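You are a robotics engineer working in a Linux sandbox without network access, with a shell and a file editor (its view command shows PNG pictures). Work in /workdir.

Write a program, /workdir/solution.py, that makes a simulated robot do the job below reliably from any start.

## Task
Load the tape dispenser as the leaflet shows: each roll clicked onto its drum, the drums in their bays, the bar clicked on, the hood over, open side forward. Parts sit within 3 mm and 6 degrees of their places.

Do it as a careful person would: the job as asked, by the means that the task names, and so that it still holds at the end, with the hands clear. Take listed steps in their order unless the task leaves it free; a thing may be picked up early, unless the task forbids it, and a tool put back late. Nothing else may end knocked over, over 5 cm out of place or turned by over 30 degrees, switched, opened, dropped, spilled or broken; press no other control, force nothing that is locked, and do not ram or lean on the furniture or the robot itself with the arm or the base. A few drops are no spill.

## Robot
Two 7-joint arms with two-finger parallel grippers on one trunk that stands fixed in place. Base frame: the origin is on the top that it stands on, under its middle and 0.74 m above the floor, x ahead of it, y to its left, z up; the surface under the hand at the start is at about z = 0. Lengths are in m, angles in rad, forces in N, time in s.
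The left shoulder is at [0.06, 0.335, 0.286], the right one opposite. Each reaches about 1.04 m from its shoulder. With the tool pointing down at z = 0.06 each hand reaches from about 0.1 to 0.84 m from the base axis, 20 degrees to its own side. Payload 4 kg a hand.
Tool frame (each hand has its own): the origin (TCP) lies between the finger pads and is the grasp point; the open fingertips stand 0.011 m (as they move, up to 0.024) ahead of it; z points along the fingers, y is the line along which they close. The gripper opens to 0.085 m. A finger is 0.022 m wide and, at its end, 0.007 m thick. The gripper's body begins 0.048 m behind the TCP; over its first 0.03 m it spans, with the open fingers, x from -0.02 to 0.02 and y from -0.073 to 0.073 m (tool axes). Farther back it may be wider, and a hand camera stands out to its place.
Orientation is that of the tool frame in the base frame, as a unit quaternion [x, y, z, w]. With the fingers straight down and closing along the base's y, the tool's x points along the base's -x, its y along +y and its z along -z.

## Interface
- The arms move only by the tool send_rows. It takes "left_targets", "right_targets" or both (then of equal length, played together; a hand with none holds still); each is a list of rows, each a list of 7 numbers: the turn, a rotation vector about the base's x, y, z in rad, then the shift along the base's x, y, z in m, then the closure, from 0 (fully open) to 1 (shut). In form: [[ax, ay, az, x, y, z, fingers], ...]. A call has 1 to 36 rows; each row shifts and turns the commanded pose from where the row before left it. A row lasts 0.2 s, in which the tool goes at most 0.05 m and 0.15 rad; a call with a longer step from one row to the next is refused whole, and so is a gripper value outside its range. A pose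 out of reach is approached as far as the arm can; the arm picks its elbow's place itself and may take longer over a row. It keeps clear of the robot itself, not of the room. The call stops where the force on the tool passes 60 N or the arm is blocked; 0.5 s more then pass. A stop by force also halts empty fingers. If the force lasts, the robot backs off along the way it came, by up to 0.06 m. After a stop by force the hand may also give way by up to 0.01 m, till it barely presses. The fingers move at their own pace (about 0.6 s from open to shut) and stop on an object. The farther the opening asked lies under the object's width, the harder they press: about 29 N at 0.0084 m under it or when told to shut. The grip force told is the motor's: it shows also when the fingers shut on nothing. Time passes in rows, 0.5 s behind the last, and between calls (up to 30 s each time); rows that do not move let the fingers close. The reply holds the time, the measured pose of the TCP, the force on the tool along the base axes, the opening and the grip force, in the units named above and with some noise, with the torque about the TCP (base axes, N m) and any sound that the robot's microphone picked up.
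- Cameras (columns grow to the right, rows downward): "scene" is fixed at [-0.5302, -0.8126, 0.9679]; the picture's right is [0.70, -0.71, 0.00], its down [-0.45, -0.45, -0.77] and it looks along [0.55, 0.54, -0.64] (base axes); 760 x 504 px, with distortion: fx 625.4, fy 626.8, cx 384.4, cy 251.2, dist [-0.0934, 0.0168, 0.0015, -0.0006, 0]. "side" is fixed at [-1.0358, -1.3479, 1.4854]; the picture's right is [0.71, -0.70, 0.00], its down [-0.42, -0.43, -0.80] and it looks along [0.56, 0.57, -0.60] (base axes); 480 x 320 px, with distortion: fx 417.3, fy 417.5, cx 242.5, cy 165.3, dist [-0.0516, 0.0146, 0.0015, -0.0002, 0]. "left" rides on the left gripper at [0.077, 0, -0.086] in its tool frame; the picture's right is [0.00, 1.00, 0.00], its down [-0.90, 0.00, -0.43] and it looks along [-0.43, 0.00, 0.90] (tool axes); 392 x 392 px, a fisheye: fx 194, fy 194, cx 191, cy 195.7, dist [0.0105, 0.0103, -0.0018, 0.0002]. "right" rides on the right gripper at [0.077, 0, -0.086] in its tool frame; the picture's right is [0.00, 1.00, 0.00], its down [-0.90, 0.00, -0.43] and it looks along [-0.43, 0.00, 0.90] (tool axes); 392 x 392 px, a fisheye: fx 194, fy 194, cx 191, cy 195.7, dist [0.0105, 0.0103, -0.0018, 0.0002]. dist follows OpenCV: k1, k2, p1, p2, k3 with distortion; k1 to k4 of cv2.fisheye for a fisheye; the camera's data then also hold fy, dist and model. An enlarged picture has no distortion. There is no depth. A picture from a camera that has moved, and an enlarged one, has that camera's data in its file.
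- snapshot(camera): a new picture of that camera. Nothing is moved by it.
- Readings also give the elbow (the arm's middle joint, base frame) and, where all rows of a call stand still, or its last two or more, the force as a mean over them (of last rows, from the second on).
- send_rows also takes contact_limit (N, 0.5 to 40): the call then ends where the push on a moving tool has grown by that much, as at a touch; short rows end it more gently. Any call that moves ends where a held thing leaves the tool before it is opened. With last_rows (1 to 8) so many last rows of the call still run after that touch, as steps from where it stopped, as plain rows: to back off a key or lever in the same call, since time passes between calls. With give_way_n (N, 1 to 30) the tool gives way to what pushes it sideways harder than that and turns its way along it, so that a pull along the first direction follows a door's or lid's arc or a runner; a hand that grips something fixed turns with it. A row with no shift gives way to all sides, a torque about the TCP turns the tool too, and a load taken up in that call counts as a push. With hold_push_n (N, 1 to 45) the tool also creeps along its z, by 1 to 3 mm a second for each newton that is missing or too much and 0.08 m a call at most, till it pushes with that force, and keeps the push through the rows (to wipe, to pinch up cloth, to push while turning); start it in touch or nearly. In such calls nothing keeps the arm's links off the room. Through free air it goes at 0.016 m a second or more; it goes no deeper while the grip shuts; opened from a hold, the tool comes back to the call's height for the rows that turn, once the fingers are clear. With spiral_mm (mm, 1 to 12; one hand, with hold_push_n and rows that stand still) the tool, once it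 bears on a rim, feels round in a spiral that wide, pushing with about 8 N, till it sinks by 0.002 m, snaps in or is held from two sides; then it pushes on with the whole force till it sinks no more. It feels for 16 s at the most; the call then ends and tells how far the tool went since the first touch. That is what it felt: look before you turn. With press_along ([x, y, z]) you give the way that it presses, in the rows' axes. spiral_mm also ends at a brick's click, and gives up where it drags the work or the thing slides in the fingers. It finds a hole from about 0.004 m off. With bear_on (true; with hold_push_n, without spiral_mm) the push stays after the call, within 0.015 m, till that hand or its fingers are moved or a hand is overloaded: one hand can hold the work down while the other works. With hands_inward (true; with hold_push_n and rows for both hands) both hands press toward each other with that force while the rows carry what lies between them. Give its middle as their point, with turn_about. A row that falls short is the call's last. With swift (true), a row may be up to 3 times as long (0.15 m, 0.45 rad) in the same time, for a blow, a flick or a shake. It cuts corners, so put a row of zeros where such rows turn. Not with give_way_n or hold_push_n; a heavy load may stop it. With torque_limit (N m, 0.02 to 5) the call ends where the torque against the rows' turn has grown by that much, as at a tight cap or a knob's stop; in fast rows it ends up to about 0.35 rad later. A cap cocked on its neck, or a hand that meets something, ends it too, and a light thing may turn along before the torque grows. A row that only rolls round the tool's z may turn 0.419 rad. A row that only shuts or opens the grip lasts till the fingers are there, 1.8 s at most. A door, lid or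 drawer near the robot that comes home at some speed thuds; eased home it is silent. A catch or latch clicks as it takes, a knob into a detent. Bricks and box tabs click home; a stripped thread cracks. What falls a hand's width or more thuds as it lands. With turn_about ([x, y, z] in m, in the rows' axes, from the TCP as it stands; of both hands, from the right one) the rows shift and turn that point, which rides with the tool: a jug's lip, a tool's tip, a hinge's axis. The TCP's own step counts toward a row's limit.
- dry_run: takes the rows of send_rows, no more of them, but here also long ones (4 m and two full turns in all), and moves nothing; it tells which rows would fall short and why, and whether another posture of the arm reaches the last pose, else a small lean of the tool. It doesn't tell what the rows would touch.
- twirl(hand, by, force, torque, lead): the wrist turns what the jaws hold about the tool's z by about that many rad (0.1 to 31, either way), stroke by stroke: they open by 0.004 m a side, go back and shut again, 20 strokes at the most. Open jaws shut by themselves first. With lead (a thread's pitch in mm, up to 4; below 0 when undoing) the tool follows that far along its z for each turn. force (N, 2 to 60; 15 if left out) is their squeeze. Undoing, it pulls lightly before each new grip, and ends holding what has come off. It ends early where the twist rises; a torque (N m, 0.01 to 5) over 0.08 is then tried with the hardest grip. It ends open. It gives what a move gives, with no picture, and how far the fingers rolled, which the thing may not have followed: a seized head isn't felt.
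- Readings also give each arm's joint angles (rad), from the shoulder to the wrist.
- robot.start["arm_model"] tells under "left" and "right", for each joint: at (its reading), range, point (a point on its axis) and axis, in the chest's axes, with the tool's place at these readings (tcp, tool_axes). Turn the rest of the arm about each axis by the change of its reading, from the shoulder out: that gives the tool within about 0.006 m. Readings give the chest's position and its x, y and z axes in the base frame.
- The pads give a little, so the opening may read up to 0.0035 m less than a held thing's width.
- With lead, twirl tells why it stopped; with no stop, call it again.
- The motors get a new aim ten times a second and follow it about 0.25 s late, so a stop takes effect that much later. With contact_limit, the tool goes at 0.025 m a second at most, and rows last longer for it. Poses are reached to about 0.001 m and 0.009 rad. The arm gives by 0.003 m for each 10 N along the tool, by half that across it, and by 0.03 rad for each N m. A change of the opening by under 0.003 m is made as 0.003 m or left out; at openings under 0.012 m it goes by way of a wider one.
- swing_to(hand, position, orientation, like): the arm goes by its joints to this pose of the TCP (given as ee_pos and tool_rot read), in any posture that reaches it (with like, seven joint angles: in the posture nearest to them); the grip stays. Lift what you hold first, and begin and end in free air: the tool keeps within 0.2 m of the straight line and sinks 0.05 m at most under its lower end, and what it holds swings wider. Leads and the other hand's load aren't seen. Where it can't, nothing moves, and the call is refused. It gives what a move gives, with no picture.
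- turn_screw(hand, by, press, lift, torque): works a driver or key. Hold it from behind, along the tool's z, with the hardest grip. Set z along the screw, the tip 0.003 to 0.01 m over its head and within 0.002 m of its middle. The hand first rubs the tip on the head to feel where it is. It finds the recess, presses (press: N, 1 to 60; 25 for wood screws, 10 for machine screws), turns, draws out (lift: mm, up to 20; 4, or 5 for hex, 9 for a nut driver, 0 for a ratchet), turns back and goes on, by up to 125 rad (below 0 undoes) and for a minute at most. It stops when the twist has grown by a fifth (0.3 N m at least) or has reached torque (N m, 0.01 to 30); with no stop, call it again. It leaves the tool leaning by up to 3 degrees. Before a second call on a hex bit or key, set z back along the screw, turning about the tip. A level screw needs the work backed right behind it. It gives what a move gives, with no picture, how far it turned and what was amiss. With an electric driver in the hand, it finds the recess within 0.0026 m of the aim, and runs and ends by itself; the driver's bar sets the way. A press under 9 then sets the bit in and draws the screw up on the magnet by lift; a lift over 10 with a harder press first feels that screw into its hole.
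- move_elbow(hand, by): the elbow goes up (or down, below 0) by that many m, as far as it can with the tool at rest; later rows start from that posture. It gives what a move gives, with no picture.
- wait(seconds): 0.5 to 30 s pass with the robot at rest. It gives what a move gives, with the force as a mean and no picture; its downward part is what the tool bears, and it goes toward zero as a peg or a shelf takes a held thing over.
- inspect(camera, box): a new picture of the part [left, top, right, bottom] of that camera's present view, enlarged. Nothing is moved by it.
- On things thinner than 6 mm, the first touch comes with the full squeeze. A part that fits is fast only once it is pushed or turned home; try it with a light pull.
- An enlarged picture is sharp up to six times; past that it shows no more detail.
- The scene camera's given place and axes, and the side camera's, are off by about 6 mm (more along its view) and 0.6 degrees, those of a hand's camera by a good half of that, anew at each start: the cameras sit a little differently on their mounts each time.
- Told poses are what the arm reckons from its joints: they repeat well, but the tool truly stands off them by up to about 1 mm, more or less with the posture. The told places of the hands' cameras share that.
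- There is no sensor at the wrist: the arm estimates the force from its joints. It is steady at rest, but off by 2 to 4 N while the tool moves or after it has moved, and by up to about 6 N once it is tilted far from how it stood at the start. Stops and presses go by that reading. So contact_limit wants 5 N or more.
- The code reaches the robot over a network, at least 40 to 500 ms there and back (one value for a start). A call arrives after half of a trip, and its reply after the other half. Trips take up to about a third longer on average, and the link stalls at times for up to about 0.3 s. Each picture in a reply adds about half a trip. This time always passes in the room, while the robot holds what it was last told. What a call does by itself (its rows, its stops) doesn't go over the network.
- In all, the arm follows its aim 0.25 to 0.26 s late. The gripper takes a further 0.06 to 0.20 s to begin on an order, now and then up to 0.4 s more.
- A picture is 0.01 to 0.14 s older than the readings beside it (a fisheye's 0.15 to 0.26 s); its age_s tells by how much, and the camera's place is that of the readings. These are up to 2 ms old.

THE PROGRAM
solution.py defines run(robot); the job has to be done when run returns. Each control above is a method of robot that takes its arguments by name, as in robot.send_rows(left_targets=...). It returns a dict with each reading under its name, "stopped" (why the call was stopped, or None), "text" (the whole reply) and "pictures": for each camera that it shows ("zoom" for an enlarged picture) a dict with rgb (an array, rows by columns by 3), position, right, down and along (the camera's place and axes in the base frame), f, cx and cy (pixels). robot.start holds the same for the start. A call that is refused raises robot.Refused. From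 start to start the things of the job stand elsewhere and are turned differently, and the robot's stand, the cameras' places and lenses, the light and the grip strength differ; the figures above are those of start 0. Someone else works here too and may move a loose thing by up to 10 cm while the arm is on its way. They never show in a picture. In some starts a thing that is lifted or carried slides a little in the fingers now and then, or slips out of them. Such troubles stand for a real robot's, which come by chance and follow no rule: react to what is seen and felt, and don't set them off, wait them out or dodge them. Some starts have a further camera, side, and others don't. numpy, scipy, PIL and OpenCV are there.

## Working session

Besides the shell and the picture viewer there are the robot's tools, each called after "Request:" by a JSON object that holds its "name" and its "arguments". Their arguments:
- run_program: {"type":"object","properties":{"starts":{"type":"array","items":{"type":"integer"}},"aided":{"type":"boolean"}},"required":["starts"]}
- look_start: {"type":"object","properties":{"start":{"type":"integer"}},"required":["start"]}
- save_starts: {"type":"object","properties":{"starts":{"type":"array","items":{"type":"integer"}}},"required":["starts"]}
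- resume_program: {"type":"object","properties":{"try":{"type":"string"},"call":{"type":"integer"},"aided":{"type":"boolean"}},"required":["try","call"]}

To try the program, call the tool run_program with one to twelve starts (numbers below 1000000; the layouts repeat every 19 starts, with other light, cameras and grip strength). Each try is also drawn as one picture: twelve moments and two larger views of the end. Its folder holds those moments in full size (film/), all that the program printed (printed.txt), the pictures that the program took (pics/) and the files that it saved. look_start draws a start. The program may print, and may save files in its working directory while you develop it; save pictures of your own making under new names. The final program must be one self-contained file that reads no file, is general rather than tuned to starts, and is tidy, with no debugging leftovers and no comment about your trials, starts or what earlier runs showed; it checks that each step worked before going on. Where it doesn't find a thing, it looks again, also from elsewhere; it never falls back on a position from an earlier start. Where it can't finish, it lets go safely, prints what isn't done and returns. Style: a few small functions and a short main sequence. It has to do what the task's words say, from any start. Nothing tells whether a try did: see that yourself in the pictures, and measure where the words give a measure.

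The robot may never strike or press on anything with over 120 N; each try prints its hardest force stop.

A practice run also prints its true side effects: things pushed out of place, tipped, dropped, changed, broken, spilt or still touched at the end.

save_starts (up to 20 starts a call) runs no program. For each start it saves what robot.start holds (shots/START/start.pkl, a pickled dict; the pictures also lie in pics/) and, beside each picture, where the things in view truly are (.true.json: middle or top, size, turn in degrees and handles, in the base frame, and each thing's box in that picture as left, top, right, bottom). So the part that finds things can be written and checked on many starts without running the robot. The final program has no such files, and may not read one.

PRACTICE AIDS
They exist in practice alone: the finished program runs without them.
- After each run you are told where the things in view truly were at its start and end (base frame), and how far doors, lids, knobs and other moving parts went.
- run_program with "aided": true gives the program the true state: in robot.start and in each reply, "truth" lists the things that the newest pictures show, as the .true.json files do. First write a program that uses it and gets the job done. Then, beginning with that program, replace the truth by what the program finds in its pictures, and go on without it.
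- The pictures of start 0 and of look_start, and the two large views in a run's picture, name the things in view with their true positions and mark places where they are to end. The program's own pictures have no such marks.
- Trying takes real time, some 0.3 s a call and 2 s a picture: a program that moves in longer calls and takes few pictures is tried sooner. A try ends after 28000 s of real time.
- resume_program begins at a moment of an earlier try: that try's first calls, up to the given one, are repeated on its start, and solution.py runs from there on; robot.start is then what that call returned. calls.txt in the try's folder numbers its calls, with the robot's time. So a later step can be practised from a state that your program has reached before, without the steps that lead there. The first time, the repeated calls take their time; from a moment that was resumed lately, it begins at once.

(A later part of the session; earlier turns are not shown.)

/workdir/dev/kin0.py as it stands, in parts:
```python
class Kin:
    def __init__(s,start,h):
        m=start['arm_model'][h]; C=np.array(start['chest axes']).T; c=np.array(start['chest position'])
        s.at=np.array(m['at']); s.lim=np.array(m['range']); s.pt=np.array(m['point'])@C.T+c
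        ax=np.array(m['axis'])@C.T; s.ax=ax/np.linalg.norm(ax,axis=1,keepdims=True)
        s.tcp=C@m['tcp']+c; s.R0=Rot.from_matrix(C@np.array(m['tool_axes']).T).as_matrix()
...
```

View /workdir/view/a.png

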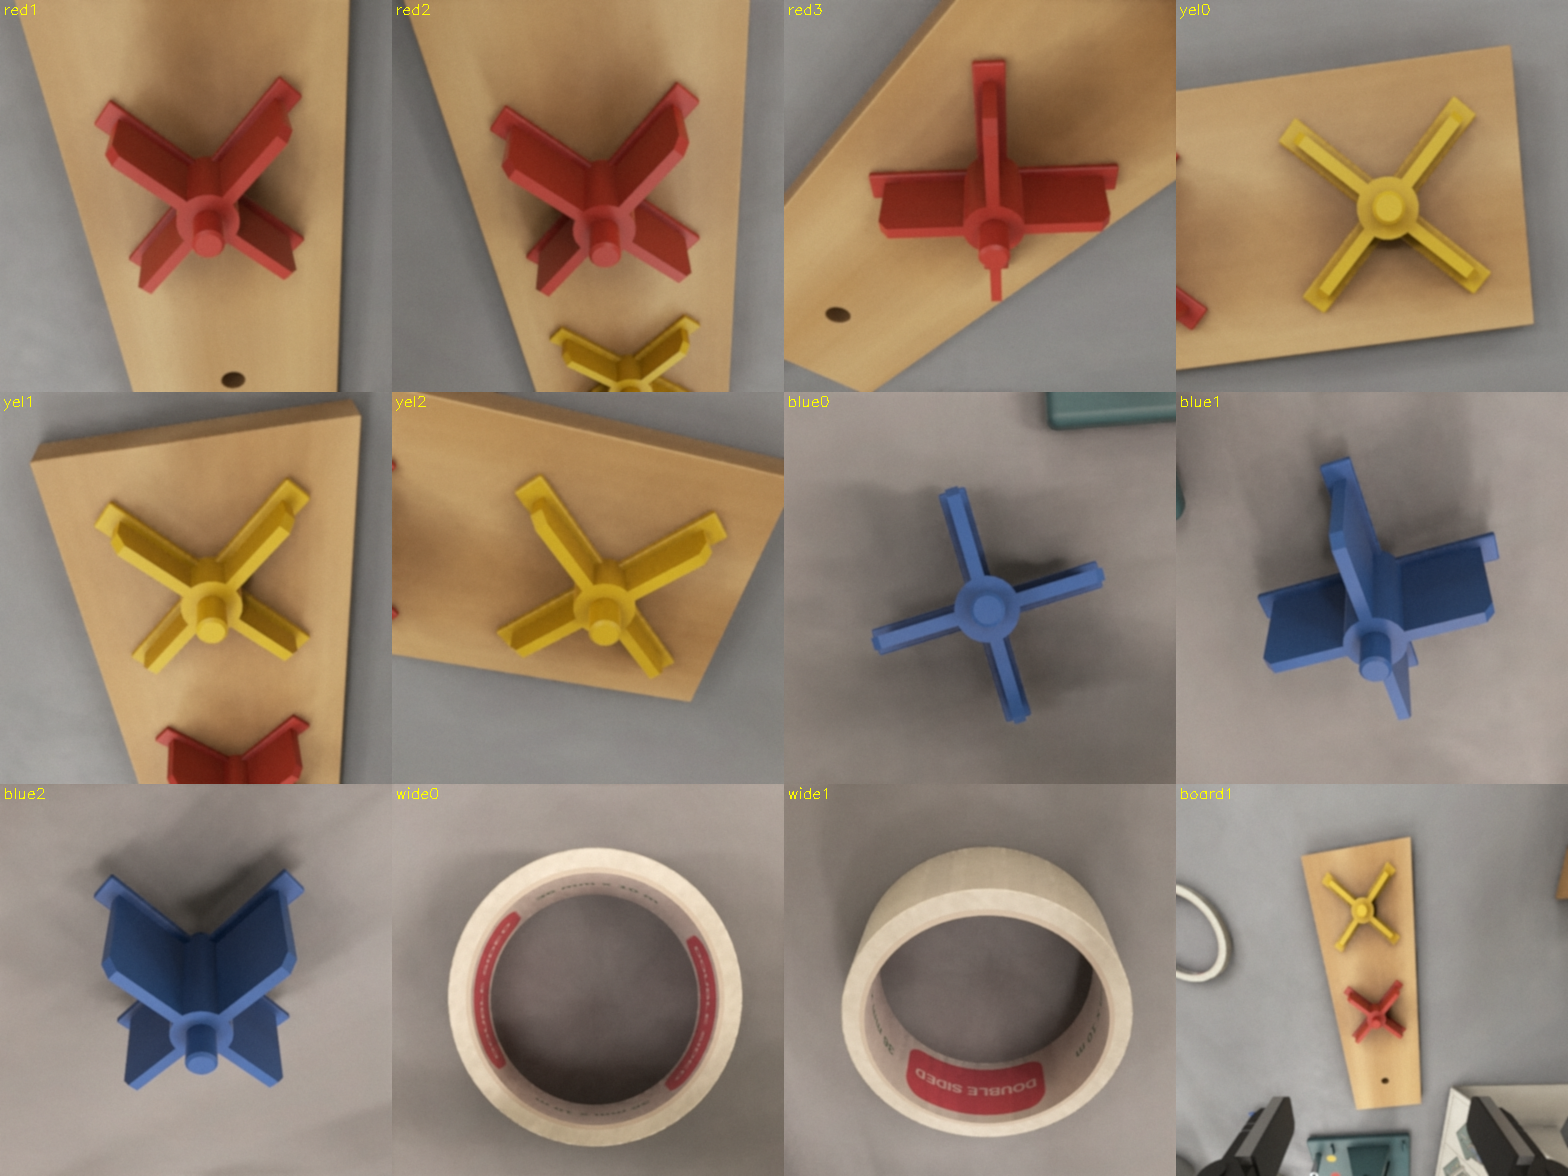

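View /workdir/view/b.png

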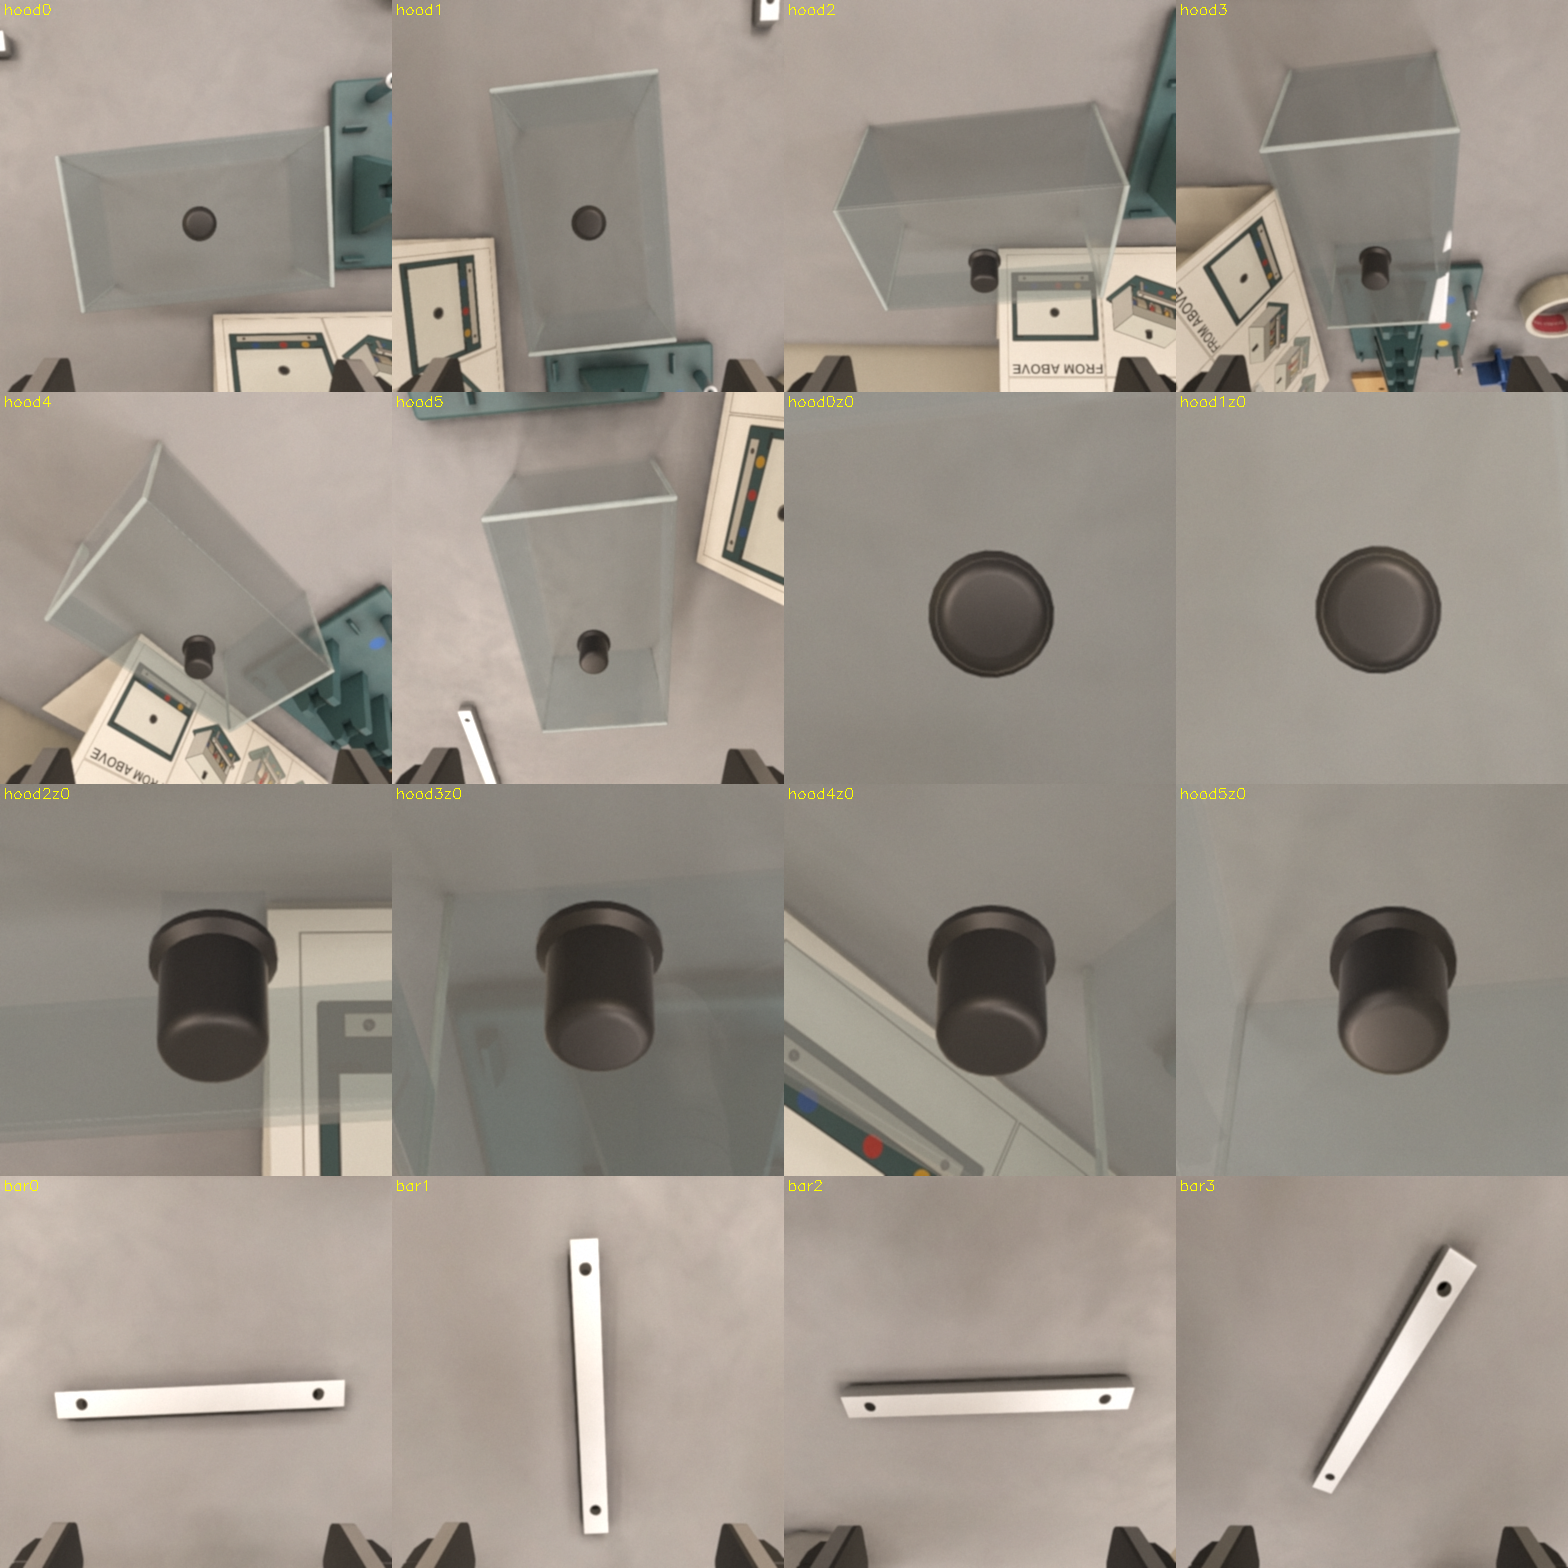

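```bash
cd /workdir; cat > dev/meas.py <<'E'
import numpy as np, cv2, pickle
from scipy.spatial.transform import Rotation as Rot
from scipy.optimize import least_squares
def load(run):
    S=pickle.load(open(f'/workdir/runs/{run}/shots.pkl','rb'))
    for s in S: s['rgb']=cv2.imread(f"/workdir/runs/{run}/{s['name']}.png")[:,:,::-1].copy()
    return {s['name']:s for s in S}
def cam(s,m=np.zeros(6)):
    A=np.column_stack([s['right'],s['down'],s['along']]); A=Rot.from_matrix(A).as_matrix()
    return s['position']+A@m[:3],A@Rot.from_rotvec(m[3:6]).as_matrix()
def proj(s,P,m=np.zeros(6)):
    c,A=cam(s,m); v=(P-c)@A
    return v[...,:2]/v[...,2:]*s['f']+[s['cx'],s['cy']]
def ortho(s,o,ex,ey,xr,yr,res,m):
    X,Y=np.meshgrid(np.arange(xr[0],xr[1],res),np.arange(yr[1],yr[0],-res))
    uv=proj(s,o+X[...,None]*ex+Y[...,None]*ey,m).astype(np.float32)
    return cv2.remap(s['rgb'],uv[...,0],uv[...,1],cv2.INTER_CUBIC)
def grid(im,xr,yr,res,st=0.01):
    im=np.ascontiguousarray(im[:,:,::-1]).copy(); o=im.copy()
    for x in np.arange(np.ceil(xr[0]/st),xr[1]/st):
        u=int(round((x*st-xr[0])/res)); cv2.line(im,(u,0),(u,im.shape[0]),(255,255,255),1)
    for y in np.arange(np.ceil(yr[0]/st),yr[1]/st):
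        v=int(round((yr[1]-y*st)/res)); cv2.line(im,(0,v),(im.shape[1],v),(255,255,255),1)
    im=cv2.addWeighted(im,0.2,o,0.8,0)
    for x in np.arange(np.ceil(xr[0]/st),xr[1]/st):
        u=int(round((x*st-xr[0])/res)); cv2.putText(im,f'{x*st*1000:.0f}',(u-8,12),0,0.35,(0,255,255),1)
    for y in np.arange(np.ceil(yr[0]/st),yr[1]/st):
        v=int(round((yr[1]-y*st)/res)); cv2.putText(im,f'{y*st*1000:.0f}',(0,v+4),0,0.35,(0,255,255),1)
    return im
E
cat > dev/m1.py <<'E'
from meas import *
S=load('004_start14')
d=np.array([0.37,-0.01,0]); Rd=Rot.from_euler('z',-86,degrees=True).as_matrix()
obs=[]
for n,s in S.items():
    if not n.startswith('d'): continue
    hsv=cv2.cvtColor(s['rgb'],cv2.COLOR_RGB2HSV).astype(int); h,sa,v=hsv.transpose(2,0,1)
    for k,(mk,x) in enumerate([((abs(h-22)<8)&(sa>110),-0.055),(((h<8)|(h>172))&(sa>100),-0.012),((abs(h-111)<9)&(sa>85),0.045)]):
        u=proj(s,d+Rd@[x,-0.048,0.012]); N,L,st,C=cv2.connectedComponentsWithStats(mk.astype(np.uint8))
        dist=np.linalg.norm(d-s['position']); px=s['f']/dist
        for i in range(1,N):
            x0,y0,w,hh,a=st[i]
            if a>0.6*w*hh and a>(0.008*px)**2 and np.linalg.norm(C[i]-u)<0.015*px and x0>0 and y0>0 and x0+w<392 and y0+hh<392: obs.append((n,k,C[i],px,np.sqrt(a/np.pi)/px))
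print(len(obs), np.median([o[4] for o in obs]))
def res(x):
    return np.concatenate([(proj(S[n],x[6+3*k:9+3*k],x[:6])-u)/px*1000 for n,k,u,px,_ in obs])
x0=np.r_[np.zeros(6),np.concatenate([d+Rd@[x,-0.048,0.012] for x in(-0.055,-0.012,0.045)])]
r=least_squares(res,x0,loss='soft_l1',f_scale=0.2); print(r.x[:6].round(4)); print(((r.x[6:].reshape(3,3)-d)@Rd*1000).round(2))
e=r.fun.reshape(-1,2)
for v in range(8): print(v,np.round([e[i] for i,o in enumerate(obs) if o[0].startswith(f'd{v}')],2).tolist())
m=r.x[:6]; np.save('m14.npy',r.x)
ims=[]
for n,z in [('d0',0.012),('d1',0.012),('d2',0.084),('d3',0.084)]:
    xr=(-0.115,0.115); yr=(-0.095,0.095); ims.append(grid(ortho(S[n],d+[0,0,z],Rd[:,0],Rd[:,1],xr,yr,0.0003,m),xr,yr,0.0003))
cv2.imwrite('../view/a.png',np.vstack([np.hstack(ims[:2]),np.hstack(ims[2:])]))
E
cd dev; python3 m1.py
```

```text
42 0.009018138756171492
[-0.0057  0.0014 -0.0026 -0.0024  0.0044 -0.0009]
[[-60.93 -51.62  14.89]
 [-12.1  -51.12  14.41]
 [ 48.92 -50.44  14.56]]
0 [[0.4, -0.06], [0.52, -0.1], [0.24, -0.31], [0.11, -0.05], [0.07, 0.13]]
1 [[0.19, 0.1], [0.24, 0.3], [0.25, 0.05], [-0.17, -0.22], [-0.04, -0.21]]
2 [[0.12, 0.27], [0.27, 0.12], [0.15, 0.01], [-0.14, -0.07], [-0.19, -0.03]]
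3 [[-0.06, -0.04], [0.11, 0.03], [-0.01, 0.1], [-0.15, 0.03], [-0.16, -0.04]]
4 [[-0.14, 0.51], [-0.16, 0.14], [-0.21, 0.24], [-0.09, -0.28], [-0.01, -0.1]]
5 [[-0.09, 0.22], [-0.05, -0.12], [0.28, 0.19], [0.09, -0.07], [0.13, 0.07], [0.02, -0.17]]
6 [[-0.06, -0.94], [0.09, -0.18], [-0.02, -0.12], [-0.47, 0.14], [-0.21, -0.43], [-0.11, 0.25]]
7 [[0.03, 0.29], [0.03, 0.09], [0.2, 0.2], [-0.23, -0.3], [-0.43, -0.13]]
```

View /workdir/view/a.png

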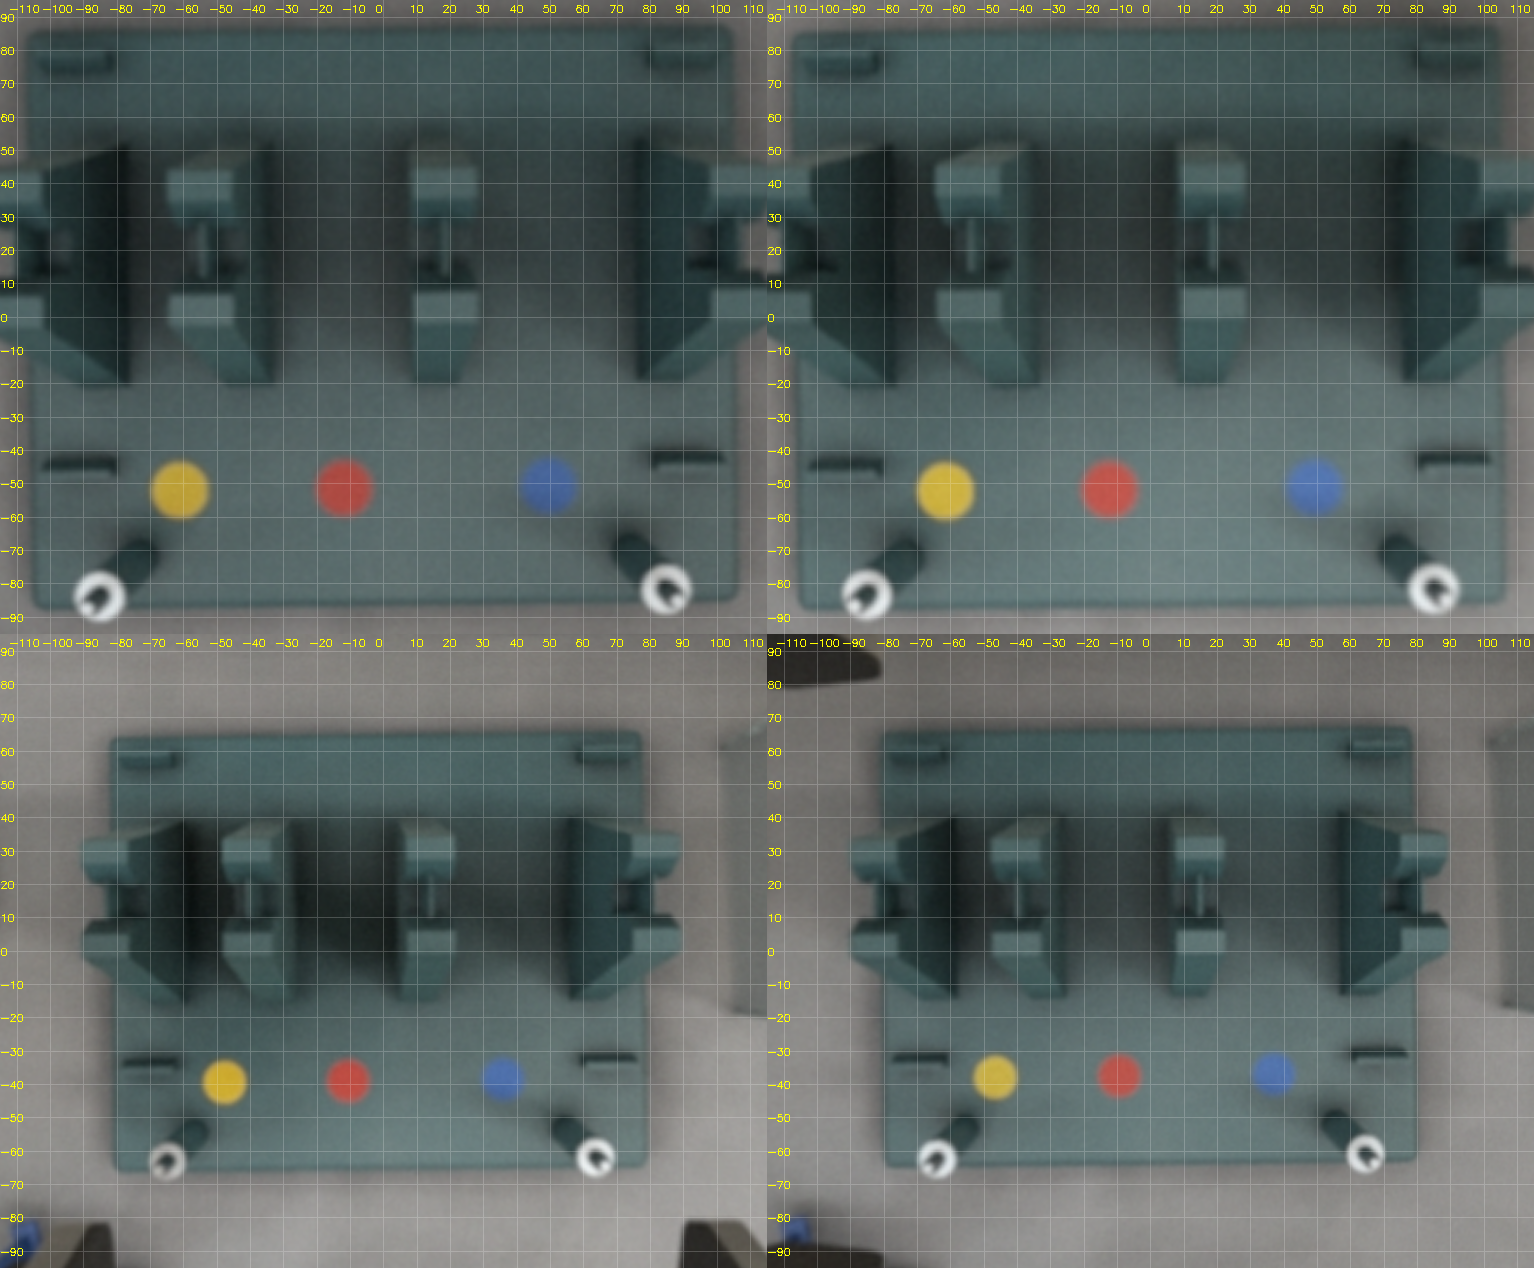

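```bash
cd /workdir/dev; cat > shape0.py <<'E'
import numpy as np, cv2
from scipy.spatial.transform import Rotation as Rot
from scipy.ndimage import map_coordinates
def frame(p=(0,0,0),turn=(0,0,0)):
    T=np.eye(4); T[:3,:3]=Rot.from_rotvec(turn).as_matrix(); T[:3,3]=p; return T
def carry(T,P): return P@T[:3,:3].T+T[:3,3]
def prism(outline,z0,z1,T=np.eye(4),counts=None,step=0.003,solid=True):
    a=np.array(outline,float); b=np.roll(a,-1,0); d=b-a; L=np.linalg.norm(d,axis=1); 
    if np.sum(a[:,0]*b[:,1]-a[:,1]*b[:,0])<0: return prism(a[::-1],z0,z1,T,counts,step,solid)
    t=np.c_[d/L[:,None],0*L]; n=np.c_[t[:,1],-t[:,0],0*L]; up=np.array([0,0,1.]); E=[]
    def cnt(l):
        key=len(CN[0]) if CN[1] is None else CN[1]
        if CN[1] is None: CN[0].append(max(1,round(l/step))); return CN[0][-1]
        CN[1]+=1; return CN[0][key]
    for i in range(len(a)):
        for p,q,n1,n2 in ((np.r_[a[i],z0],np.r_[b[i],z0],n[i],-up),(np.r_[a[i],z1],np.r_[b[i],z1],n[i],up),(np.r_[a[i],z0],np.r_[a[i],z1],n[i],n[i-1])):
            l=np.linalg.norm(q-p); k=cnt(l) if l>0 else 0
            for s in (np.arange(k)+0.5)/max(k,1): E.append([p+s*(q-p),(q-p)/l,n1,n2])
    E=np.array(E)@T[:3,:3].T; E[:,0]+=T[:3,3]
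    N=np.vstack([n,-up,up]); D=np.r_[np.sum(n[:,:2]*a,1),-z0,z1]; N=N@T[:3,:3].T
    return E,(np.c_[N,D+N@T[:3,3]] if solid else None)
CN=[[],None]
def box(x0,x1,y0,y1,z0,z1,T=np.eye(4),**k): return prism([(x0,y0),(x1,y0),(x1,y1),(x0,y1)],z0,z1,T,**k)
def cyl(x,y,r,z0,z1,n=24,T=np.eye(4),**k):
    a=np.arange(n)*2*np.pi/n; r=r*2/(1+np.cos(np.pi/n)); return prism(np.c_[x+r*np.cos(a),y+r*np.sin(a)],z0,z1,T,**k)
def inside(S,P,m=0): return np.any([np.all(P@s[:,:3].T-s[:,3]<m,1) for s in S],0)
def hidden(S,P,c):
    out=np.zeros(len(P),bool)
    for s in S:
        a=P@s[:,:3].T-s[:,3]+3e-4; b=(c-P)@s[:,:3].T; t=-a/np.where(abs(b)<1e-12,1e-12,b)
        out|=np.maximum(np.where(b<0,t,-1).max(1),0)<np.minimum(np.where(b>=0,t,2).min(1),1)
    return out
def real(E,S):
    p,_,n1,n2=E.transpose(1,0,2); e=4e-4
    return sum(inside(S,p+e*(i*n1+j*n2)).astype(int) for i,j in((1,-1),(1,1),(-1,1)))%2==0
def shown(E,S,c):
    p,_,n1,n2=E.transpose(1,0,2); v=c-p
    sharp=np.sum(n1*n2,1)<0.9; ok=sharp|(np.sum(n1*v,1)*np.sum(n2*v,1)<0)
    ok[ok]=~hidden(S,p[ok],c); return ok
def field(rgb,sig=1.0):
    I=cv2.GaussianBlur(np.log(rgb.astype(np.float32)+25),(0,0),sig)
    gx=cv2.Sobel(I,-1,1,0)/8; gy=cv2.Sobel(I,-1,0,1)/8
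    J=np.dstack([(gx*gx).sum(2),(gy*gy).sum(2),(gx*gy).sum(2)]); return J,np.median(J[...,0]+J[...,1])
def match(J,g0,uv,n,L):
    s=np.arange(-L,L+.01,0.5); Q=(uv[:,None]+s[None,:,None]*n[:,None]).astype(np.float32)
    j=cv2.remap(J,Q[...,0],Q[...,1],cv2.INTER_CUBIC)
    r=(j[...,0]-j[...,1])*(n[:,:1]**2-n[:,1:]**2)+4*j[...,2]*n[:,:1]*n[:,1:]
    m=r[:,1:-1]; q=m/(j[:,1:-1,0]+j[:,1:-1,1]+6*g0)*(m>=r[:,:-2])*(m>r[:,2:])
    k=np.argmax(q*np.exp(-0.7*(s[1:-1]/L)**2)*np.maximum(m,1e-12)**0.15,1); i=np.arange(len(k))
    a,b,c=r[i,k],r[i,k+1],r[i,k+2]; off=s[k+1]+0.25*(a-c)/np.minimum(a-2*b+c,-1e-12)
    return np.clip(off,-L,L),np.clip(q[i,k],0,1)
E
cat > geofit.py <<'E'
from meas import *
from shape0 import *
import shape0
def geofit(build,g0,fixed,pose0,shots,m,free_m=False,Ls=(10,6,4,3,3,2.5),out='../view/a.png',clear=False,show=None,posefree=(0,1,5)):
    names=[k for k in g0 if k not in fixed]; g=dict(g0)
    CN[0]=[];CN[1]=None; parts=build(g); S=[p[1] for p in parts if p[1] is not None]
    keep=real(np.concatenate([p[0] for p in parts]),S)
    def E_of(g):
        CN[1]=0; parts=build(g); return np.concatenate([p[0] for p in parts])[keep],[p[1] for p in parts if p[1] is not None]
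    F=[field(s['rgb']) for s in shots]; pose=np.array(pose0,float); m=m.copy()
    keys=sorted({tuple(np.round(s['position'],3)) for s in shots}); dv=np.zeros((len(keys),3)); vi=[keys.index(tuple(np.round(s['position'],3))) for s in shots]
    for it,L in enumerate(Ls):
        E,S=E_of(g); dE=[]
        if clear: S=S[-1:]
        for k in names:
            g2=dict(g); g2[k]+=0.01; dE.append((E_of(g2)[0][:,0]-E[:,0])/0.01)
        T=frame(pose[:3],pose[3:]); A=[];B=[];W=[];vis=[]
        for s,(J,gn),v in zip(shots,F,vi):
            c,_=cam(s,m); ok=shown(E,S,carry(np.linalg.inv(T),c)); P=carry(T,E[:,0])+dv[v]; uv=proj(s,P,m)
            ok&=np.all((uv>5)&(uv<386),1); P=P[ok]; uv=uv[ok]; t=proj(s,P+1e-4*E[ok,1]@T[:3,:3].T,m)-uv; t/=np.linalg.norm(t,axis=1,keepdims=True); n=np.c_[-t[:,1],t[:,0]]
            px=s['f']/np.linalg.norm(c-pose[:3])/1000
            off,q=match(J,gn,uv,n,L); f=lambda P,m=m: np.sum((proj(s,P,m)-uv)*n,1)/px
            cols=[f(P+0.01*d[ok]@T[:3,:3].T)/0.01 for d in dE]
            for i in range(6):
                p2=pose.copy(); p2[i]+=1e-5; cols.append(f(carry(frame(p2[:3],p2[3:]),E[ok,0])+dv[v])/1e-2*(i in posefree))
            for i in range(6): cols.append(f(P,m+1e-5*np.eye(6)[i])/1e-2*free_m)
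            for j in range(len(keys)):
                for i in range(3): cols.append(f(P+1e-5*np.eye(3)[i])/1e-2*(j==v))
            A.append(np.array(cols).T); B.append(off/px); W.append(q**2); vis.append((uv,q,off))
        A=np.vstack(A);B=np.concatenate(B);W=np.concatenate(W); x=np.zeros(A.shape[1])
        pr=np.r_[np.full(len(names),0.05 if it>0 else 1e4),np.full(12,1e-3),np.full(3*len(keys),60)]; x0=np.r_[np.zeros(len(names)+12),-dv.ravel()*1000]
        for _ in range(8):
            w=W/(1+((B-A@x)/max(0.25,L*0.06))**2); x=np.linalg.solve(A.T@(A*w[:,None])+np.diag(pr),A.T@(w*B)+pr*x0)
        for k,d in zip(names,x): g[k]+=d
        x=x[len(names):]/1000; pose+=x[:6]; m+=x[6:12]; dv+=x[12:].reshape(-1,3)
    print({k:round(float(g[k]),2) for k in names}); print('pose',pose.round(4),np.degrees(pose[5]).round(2),'m',m.round(4),'dv',(dv*1000).round(2).tolist(),'score',np.mean(W>0.25).round(2))
    ims=[]
    for i in (show or range(len(shots))):
        s=shots[i]; uv,q,off=vis[i]; im=cv2.resize(s['rgb'][:,:,::-1],None,fx=1.3,fy=1.3,interpolation=cv2.INTER_CUBIC)
        for u,qq,o in zip(uv,q,off): cv2.circle(im,tuple(np.round(((u+.5)*1.3-.5)*16).astype(int)),14,(0,255,0) if qq>.5 and abs(o)<1.2 else (255,0,255),-1,cv2.LINE_AA,4)
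        ims.append(im)
    while len(ims)%3: ims.append(ims[0]*0)
    cv2.imwrite(out,np.vstack([np.hstack(ims[i:i+3]) for i in range(0,len(ims),3)]))
    return g,pose,m
E
cat > m2.py <<'E'
from geofit import *
S=load('004_start14'); m=np.load('m14.npy')[:6]
YZ=np.array([[0,0,1,0],[1,0,0,0],[0,1,0,0],[0,0,0,1.]])
def build(g):
    g={k:v/1000 for k,v in g.items()}; G=type('G',(),g); P=[]
    P.append(box(-G.L,G.L,-G.W,G.W,0,G.H))
    for x in (G.d1,G.d2,G.d3): P.append(cyl(x,G.dy,G.dr,G.H-0.001,G.H+1e-5))
    for i,x in enumerate((G.u1,G.u2,G.u3,G.u4)):
        for s in(-1,1):
            P.append(prism([(G.ay+s*y,z) for y,z in[(G.sw,G.H),(G.ub,G.H),(G.ut,G.top),(G.vw,G.top),(G.sw,G.vz)]],x-G.th,x+G.th,YZ))
        P.append(box(x-G.th,x+G.th,G.ay-G.sw,G.ay+G.sw,G.H,G.sz))
        x0,x1=(x-G.web,x+G.web) if i in(1,2) else ((x-G.th,x-G.eweb) if i==0 else (x+G.eweb,x+G.th))
        P.append(box(x0,x1,G.ay-G.sw,G.ay+G.sw,G.sz,G.wz))
    for s in(-1,1):
        P.append(cyl(s*G.px,G.py,G.pr,G.H,G.pz)); P.append(cyl(s*G.px,G.py,G.nr,G.pz,G.nz))
        for y in(G.s1,G.s2): P.append(box(s*G.sx-G.sl,s*G.sx+G.sl,y-G.st,y+G.st,G.H,G.sh))
    return P
g=dict(L=105,W=86,H=14,d1=-61,d2=-12,d3=49,dy=-51,dr=8.5,u1=-82.5,u2=-39.5,u3=15.5,u4=82.5,th=7.5,ay=16.5,sw=5.7,ub=35,ut=17,top=84,vw=10,vz=76,sz=63,web=1,eweb=1,wz=78,px=72,py=-70,pr=6,pz=56,nr=2.7,nz=64,s1=-42,s2=75,sx=90,sl=10,st=2,sh=20)
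sh=[s for n,s in S.items() if n[0]=='d']
g,pose,m=geofit(build,g,['top'],[0.37,-0.01,0,0,0,np.radians(-85.4)],sh,m,True,posefree=(0,1,2,5),show=[0,20,21,23,25,26],Ls=(10,8,6,5,4,3,3,3,2.5))
np.save('m14b.npy',m)
E
time python3 m2.py
```

```text
{'L': 103.96, 'W': 85.11, 'H': 13.38, 'd1': -61.0, 'd2': -12.0, 'd3': 49.0, 'dy': -51.0, 'dr': 8.5, 'u1': -80.94, 'u2': -38.96, 'u3': 15.09, 'u4': 81.04, 'th': 7.06, 'ay': 16.0, 'sw': 5.39, 'ub': 35.97, 'ut': 17.01, 'vw': 10.36, 'vz': 76.21, 'sz': 65.08, 'web': 1.57, 'eweb': 1.78, 'wz': 76.05, 'px': 72.06, 'py': -69.95, 'pr': 6.01, 'pz': 51.89, 'nr': 1.99, 'nz': 63.09, 's1': -41.68, 's2': 74.44, 'sx': 87.78, 'sl': 9.98, 'st': 2.39, 'sh': 14.31}
pose [ 3.6980e-01 -9.5000e-03  7.0000e-04  0.0000e+00  0.0000e+00 -1.4927e+00] -85.52 m [-0.004   0.001   0.0019 -0.0008 -0.0016  0.0005] dv [[-0.01, -0.01, -0.03], [0.05, 0.03, 0.05], [-0.02, 0.04, -0.13], [-0.03, -0.1, -0.05], [-0.03, 0.07, 0.06], [-0.03, 0.15, 0.14], [-0.1, 0.02, -0.1], [0.1, -0.16, -0.0], [0.06, -0.05, 0.06]] score 0.79
real	0m17.817s
user	0m18.961s
sys	0m0.340s
```

View /workdir/view/a.png

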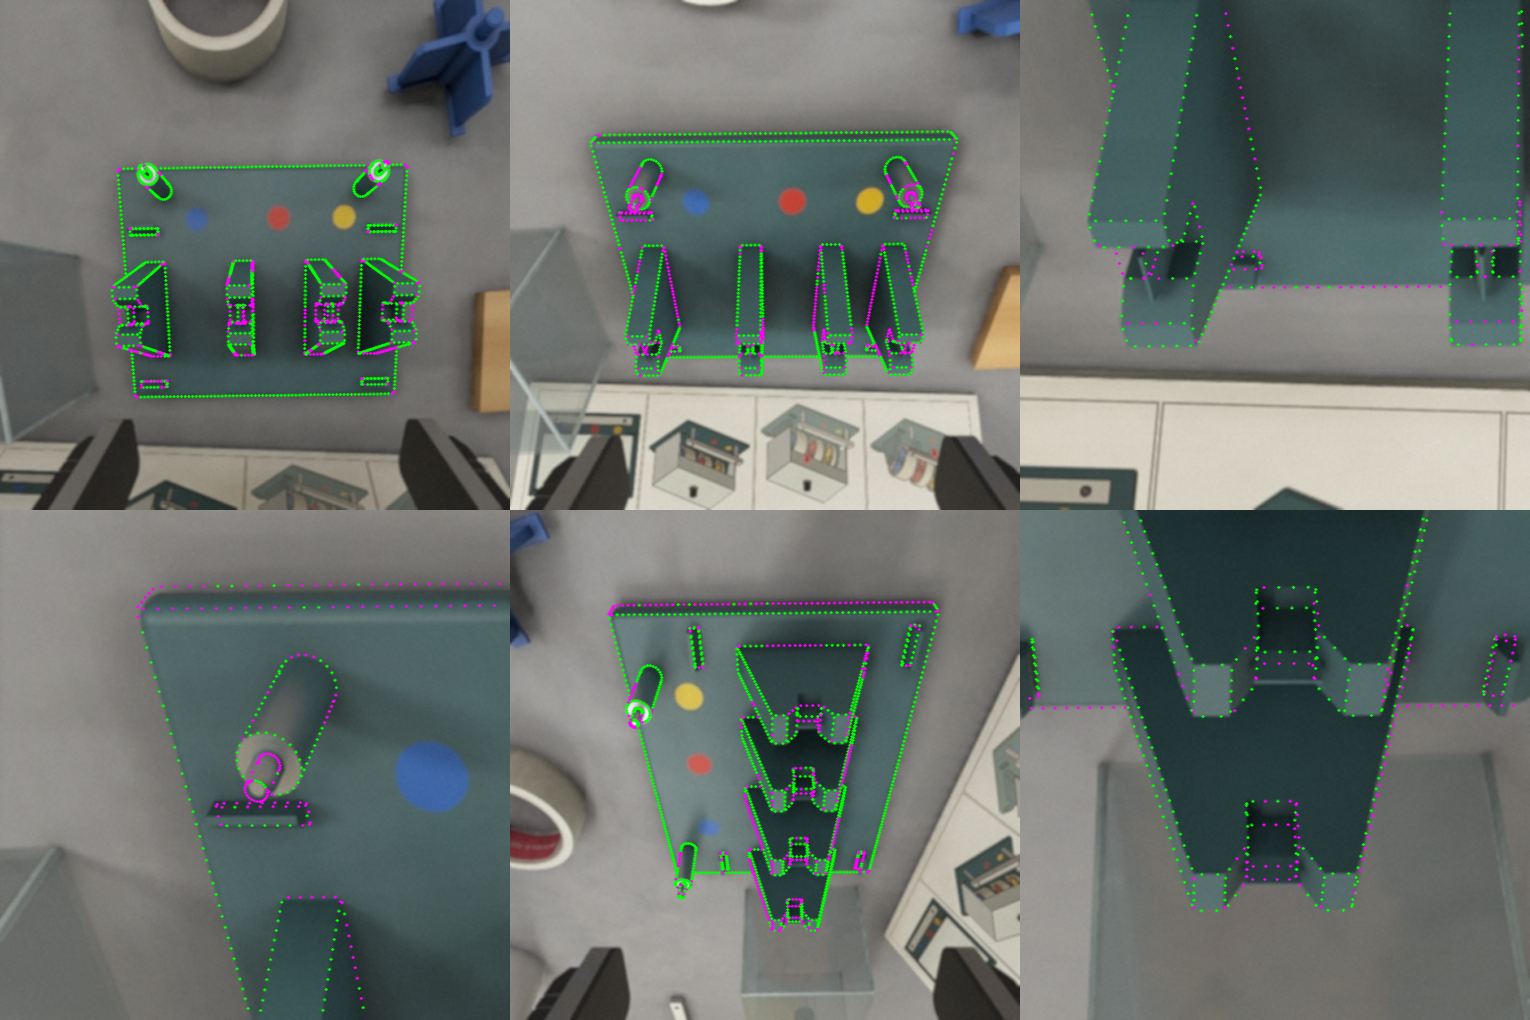

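```bash
cd /workdir/dev; cat > m3.py <<'E'
from geofit import *
import sys
S=load('004_start14'); m=np.load('m14b.npy')
XZ=np.array([[1,0,0,0],[0,0,-1,0],[0,1,0,0],[0,0,0,1.]])
def GG(g): return type('G',(),{k:v/1000 for k,v in g.items()})
def drum(g):
    G=GG(g); P=[cyl(0,0,G.sr,0,G.top,step=.002),cyl(0,0,G.hr,G.h0,G.h1,step=.002)]
    for k in range(4):
        T=frame(turn=[0,0,np.pi/4+k*np.pi/2])
        P.append(box(0,G.lr,-G.lw,G.lw,G.h0,G.l1,T,step=.002))
        P.append(prism([(0,G.l1),(G.r,G.l1),(G.r,G.c0),(G.cr,G.s1),(0,G.s1)],-G.t,G.t,T@XZ,step=.002))
    return P
def dg(w): return dict(sr=5,top=26+w,hr=9,h0=10,h1=16+w,lr=44,lw=4,l1=12.5,r=38,c0=12+w,cr=35.5,s1=15.5+w,t=1.5)
sel=lambda p:[s for n,s in S.items() if n.startswith(p)]
geofit(drum,dg(24),[],[0.391,0.314,0.0045,0,0,np.radians(-82)],sel('red'),m,out='../view/a1.png',Ls=(10,8,6,5,4,3,3,3))
geofit(drum,dg(12),[],[0.377,0.415,0.0045,0,0,np.radians(-82)],sel('yel'),m,out='../view/a2.png',Ls=(10,8,6,5,4,3,3,3))
def board(g):
    G=GG(g); P=[box(-G.L,G.L,-G.W,G.W,0,G.H)]
    for x in(-G.hx,0,G.hx): P.append(cyl(x,0,G.hr,G.H-.001,G.H+.0005,solid=False))
    return P
geofit(board,dict(L=150,W=48,H=14,hx=102,hr=5.5),['H'],[0.391,0.314,0.0005,0,0,np.radians(-82)],sel('board')+sel('red')+sel('yel'),m,out='../view/a0.png')
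mr=np.zeros(6)
g,p,mr=geofit(drum,dg(36),list(dg(36)),[0.214,0.11,0.0,0,0,np.radians(-118)],sel('blue'),mr,True,out='../view/a3.png',Ls=(25,20,15,10,8,6,5,4,3,3,3))
geofit(drum,dg(36),[],p,sel('blue'),mr,out='../view/a3.png')
def roll(g):
    G=GG(g); a=cyl(0,0,G.ro,0,G.w,48); b=cyl(0,0,G.ri,-0.0005,G.w+0.0005,48); b[0][:,2]*=-1
    W=[prism([(r*np.cos(t),r*np.sin(t)) for r,t in((G.ri+.0006,a),(G.ro-.0003,a),(G.ro-.0003,a+np.pi/12),(G.ri+.0006,a+np.pi/12))],0.0003,G.w-.0003) for a in np.arange(24)*np.pi/12]
    return [(a[0],None),(b[0][abs(b[0][:,1,2])<.5],None)]+[(w[0][:0],w[1]) for w in W]
import geofit as gf; r0=gf.real; gf.real=lambda E,S:np.ones(len(E),bool)
geofit(roll,dict(ro=45.5,ri=38,w=36),['w'],[0.181,-0.051,0,0,0,0],sel('wide'),mr,out='../view/a4.png',posefree=(0,1))
def bar(g):
    G=GG(g); return [box(-G.L,G.L,-G.W,G.W,0,G.H)]+[cyl(x,0,G.hr,G.H-.001,G.H+.0001,solid=False) for x in(-G.hx,G.hx)]
geofit(bar,dict(L=88,W=8,H=12,hx=72,hr=3.5),[],[0.267,-0.501,0,0,0,np.radians(93)],sel('bar'),mr,out='../view/a0.png')
gf.real=r0
def hood(g):
    G=GG(g); P=[box(-G.Li,G.Li,-G.W,G.W,G.Hi,G.H),box(-G.Li,G.Li,G.Wi,G.W,0,G.Hi),box(-G.Li,G.Li,-G.W,-G.Wi,G.lip,G.Hi)]
    P=[(p[0],None) for p in P]+[(box(*sorted((s*G.Li,s*G.L)),-G.W,G.W,0,G.H)[0],None) for s in(-1,1)]
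    return P+[cyl(G.kx,G.ky,G.fr,G.H,G.fz),cyl(G.kx,G.ky,G.kr,G.fz,G.kz)]
geofit(hood,dict(L=92,Li=89,W=55,Wi=52,H=111,Hi=108,lip=82,kx=0,ky=0,fr=11,fz=114,kr=9,kz=133),[],[0.419,-0.241,0,0,0,np.radians(96)],sel('hood'),mr,out='../view/a5.png',show=[4,6,5])
np.save('m14r.npy',mr)
cv2.imwrite('../view/a.png',np.vstack([cv2.imread(f'../view/a{i}.png') for i in(1,3,5)]))
E
time python3 m3.py
```

```text
{'sr': 4.95, 'top': 49.07, 'hr': 10.08, 'h0': 10.32, 'h1': 37.02, 'lr': 43.0, 'lw': 4.84, 'l1': 10.28, 'r': 37.52, 'c0': 32.9, 'cr': 34.7, 's1': 36.96, 't': 2.05}
pose [ 0.3903  0.3139  0.0045  0.      0.     -1.4354] -82.24 m [-0.004   0.001   0.0019 -0.0008 -0.0016  0.0005] dv [[-0.1, -0.04, -0.05], [0.12, 0.06, 0.04], [-0.02, -0.02, 0.01]] score 0.88
{'sr': 4.99, 'top': 37.35, 'hr': 10.11, 'h0': 11.04, 'h1': 25.51, 'lr': 42.89, 'lw': 5.1, 'l1': 13.22, 'r': 37.53, 'c0': 21.02, 'cr': 34.69, 's1': 25.35, 't': 2.08}
pose [ 0.3769  0.415   0.0045  0.      0.     -1.436 ] -82.28 m [-0.004   0.001   0.0019 -0.0008 -0.0016  0.0005] dv [[0.16, 0.08, 0.12], [0.03, 0.17, -0.12], [-0.19, -0.25, -0.0]] score 0.86
{'L': 149.94, 'W': 48.05, 'hx': 102.13, 'hr': 4.68}
pose [ 3.9040e-01  3.1420e-01  5.0000e-04  0.0000e+00  0.0000e+00 -1.4372e+00] -82.35 m [-0.004   0.001   0.0019 -0.0008 -0.0016  0.0005] dv [[0.17, 0.03, 0.09], [-0.1, -0.02, -0.06], [0.11, -0.01, 0.0], [-0.12, -0.06, -0.03], [0.06, 0.01, 0.02], [-0.05, -0.01, -0.0], [-0.06, 0.06, 0.04]] score 0.88
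{}
pose [ 0.2146  0.1095  0.      0.      0.     -2.0611] -118.09 m [ 0.0009 -0.003  -0.0037 -0.0112 -0.0099 -0.0014] dv [[-0.0, 0.03, -0.0], [0.01, 0.01, 0.0], [-0.01, -0.05, -0.0]] score 0.7
{'sr': 4.77, 'top': 62.85, 'hr': 10.25, 'h0': 9.71, 'h1': 51.25, 'lr': 43.36, 'lw': 4.09, 'l1': 12.0, 'r': 38.14, 'c0': 46.98, 'cr': 35.37, 's1': 50.52, 't': 2.01}
pose [ 0.2144  0.1099  0.      0.      0.     -2.0656] -118.35 m [ 0.0009 -0.003  -0.0037 -0.0112 -0.0099 -0.0014] dv [[-0.04, 0.06, -0.0], [0.03, 0.12, 0.08], [0.01, -0.18, -0.08]] score 0.8
{'ro': 46.38, 'ri': 39.01}
pose [ 0.1806 -0.0503  0.      0.      0.      0.    ] 0.0 m [ 0.0009 -0.003  -0.0037 -0.0112 -0.0099 -0.0014] dv [[-0.21, -0.11, -0.01], [0.21, 0.11, 0.08]] score 0.94
{'L': 88.6, 'W': 8.21, 'H': 15.09, 'hx': 72.47, 'hr': 3.06}
pose [ 0.2692 -0.5021  0.      0.      0.      1.6109] 92.3 m [ 0.0009 -0.003  -0.0037 -0.0112 -0.0099 -0.0014] dv [[-0.02, 0.07, -0.0], [-0.01, -0.02, -0.0], [0.03, -0.04, -0.03]] score 0.88
{'L': 93.38, 'Li': 90.17, 'W': 55.37, 'Wi': 52.66, 'H': 111.17, 'Hi': 110.8, 'lip': 77.5, 'kx': 1.05, 'ky': -0.12, 'fr': 11.51, 'fz': 113.96, 'kr': 9.8, 'kz': 135.75}
pose [ 0.4205 -0.2413  0.      0.      0.      1.6791] 96.2 m [ 0.0009 -0.003  -0.0037 -0.0112 -0.0099 -0.0014] dv [[-0.32, -0.02, -0.21], [-0.12, 0.24, 0.08], [-0.02, -0.01, -0.02], [-0.16, 0.15, 0.12], [0.59, -0.19, -0.06], [0.04, 0.02, 0.01], [0.02, -0.2, 0.12], [-0.04, 0.02, -0.01]] score 0.64
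real	0m7.584s
user	0m10.974s
sys	0m0.132s
```

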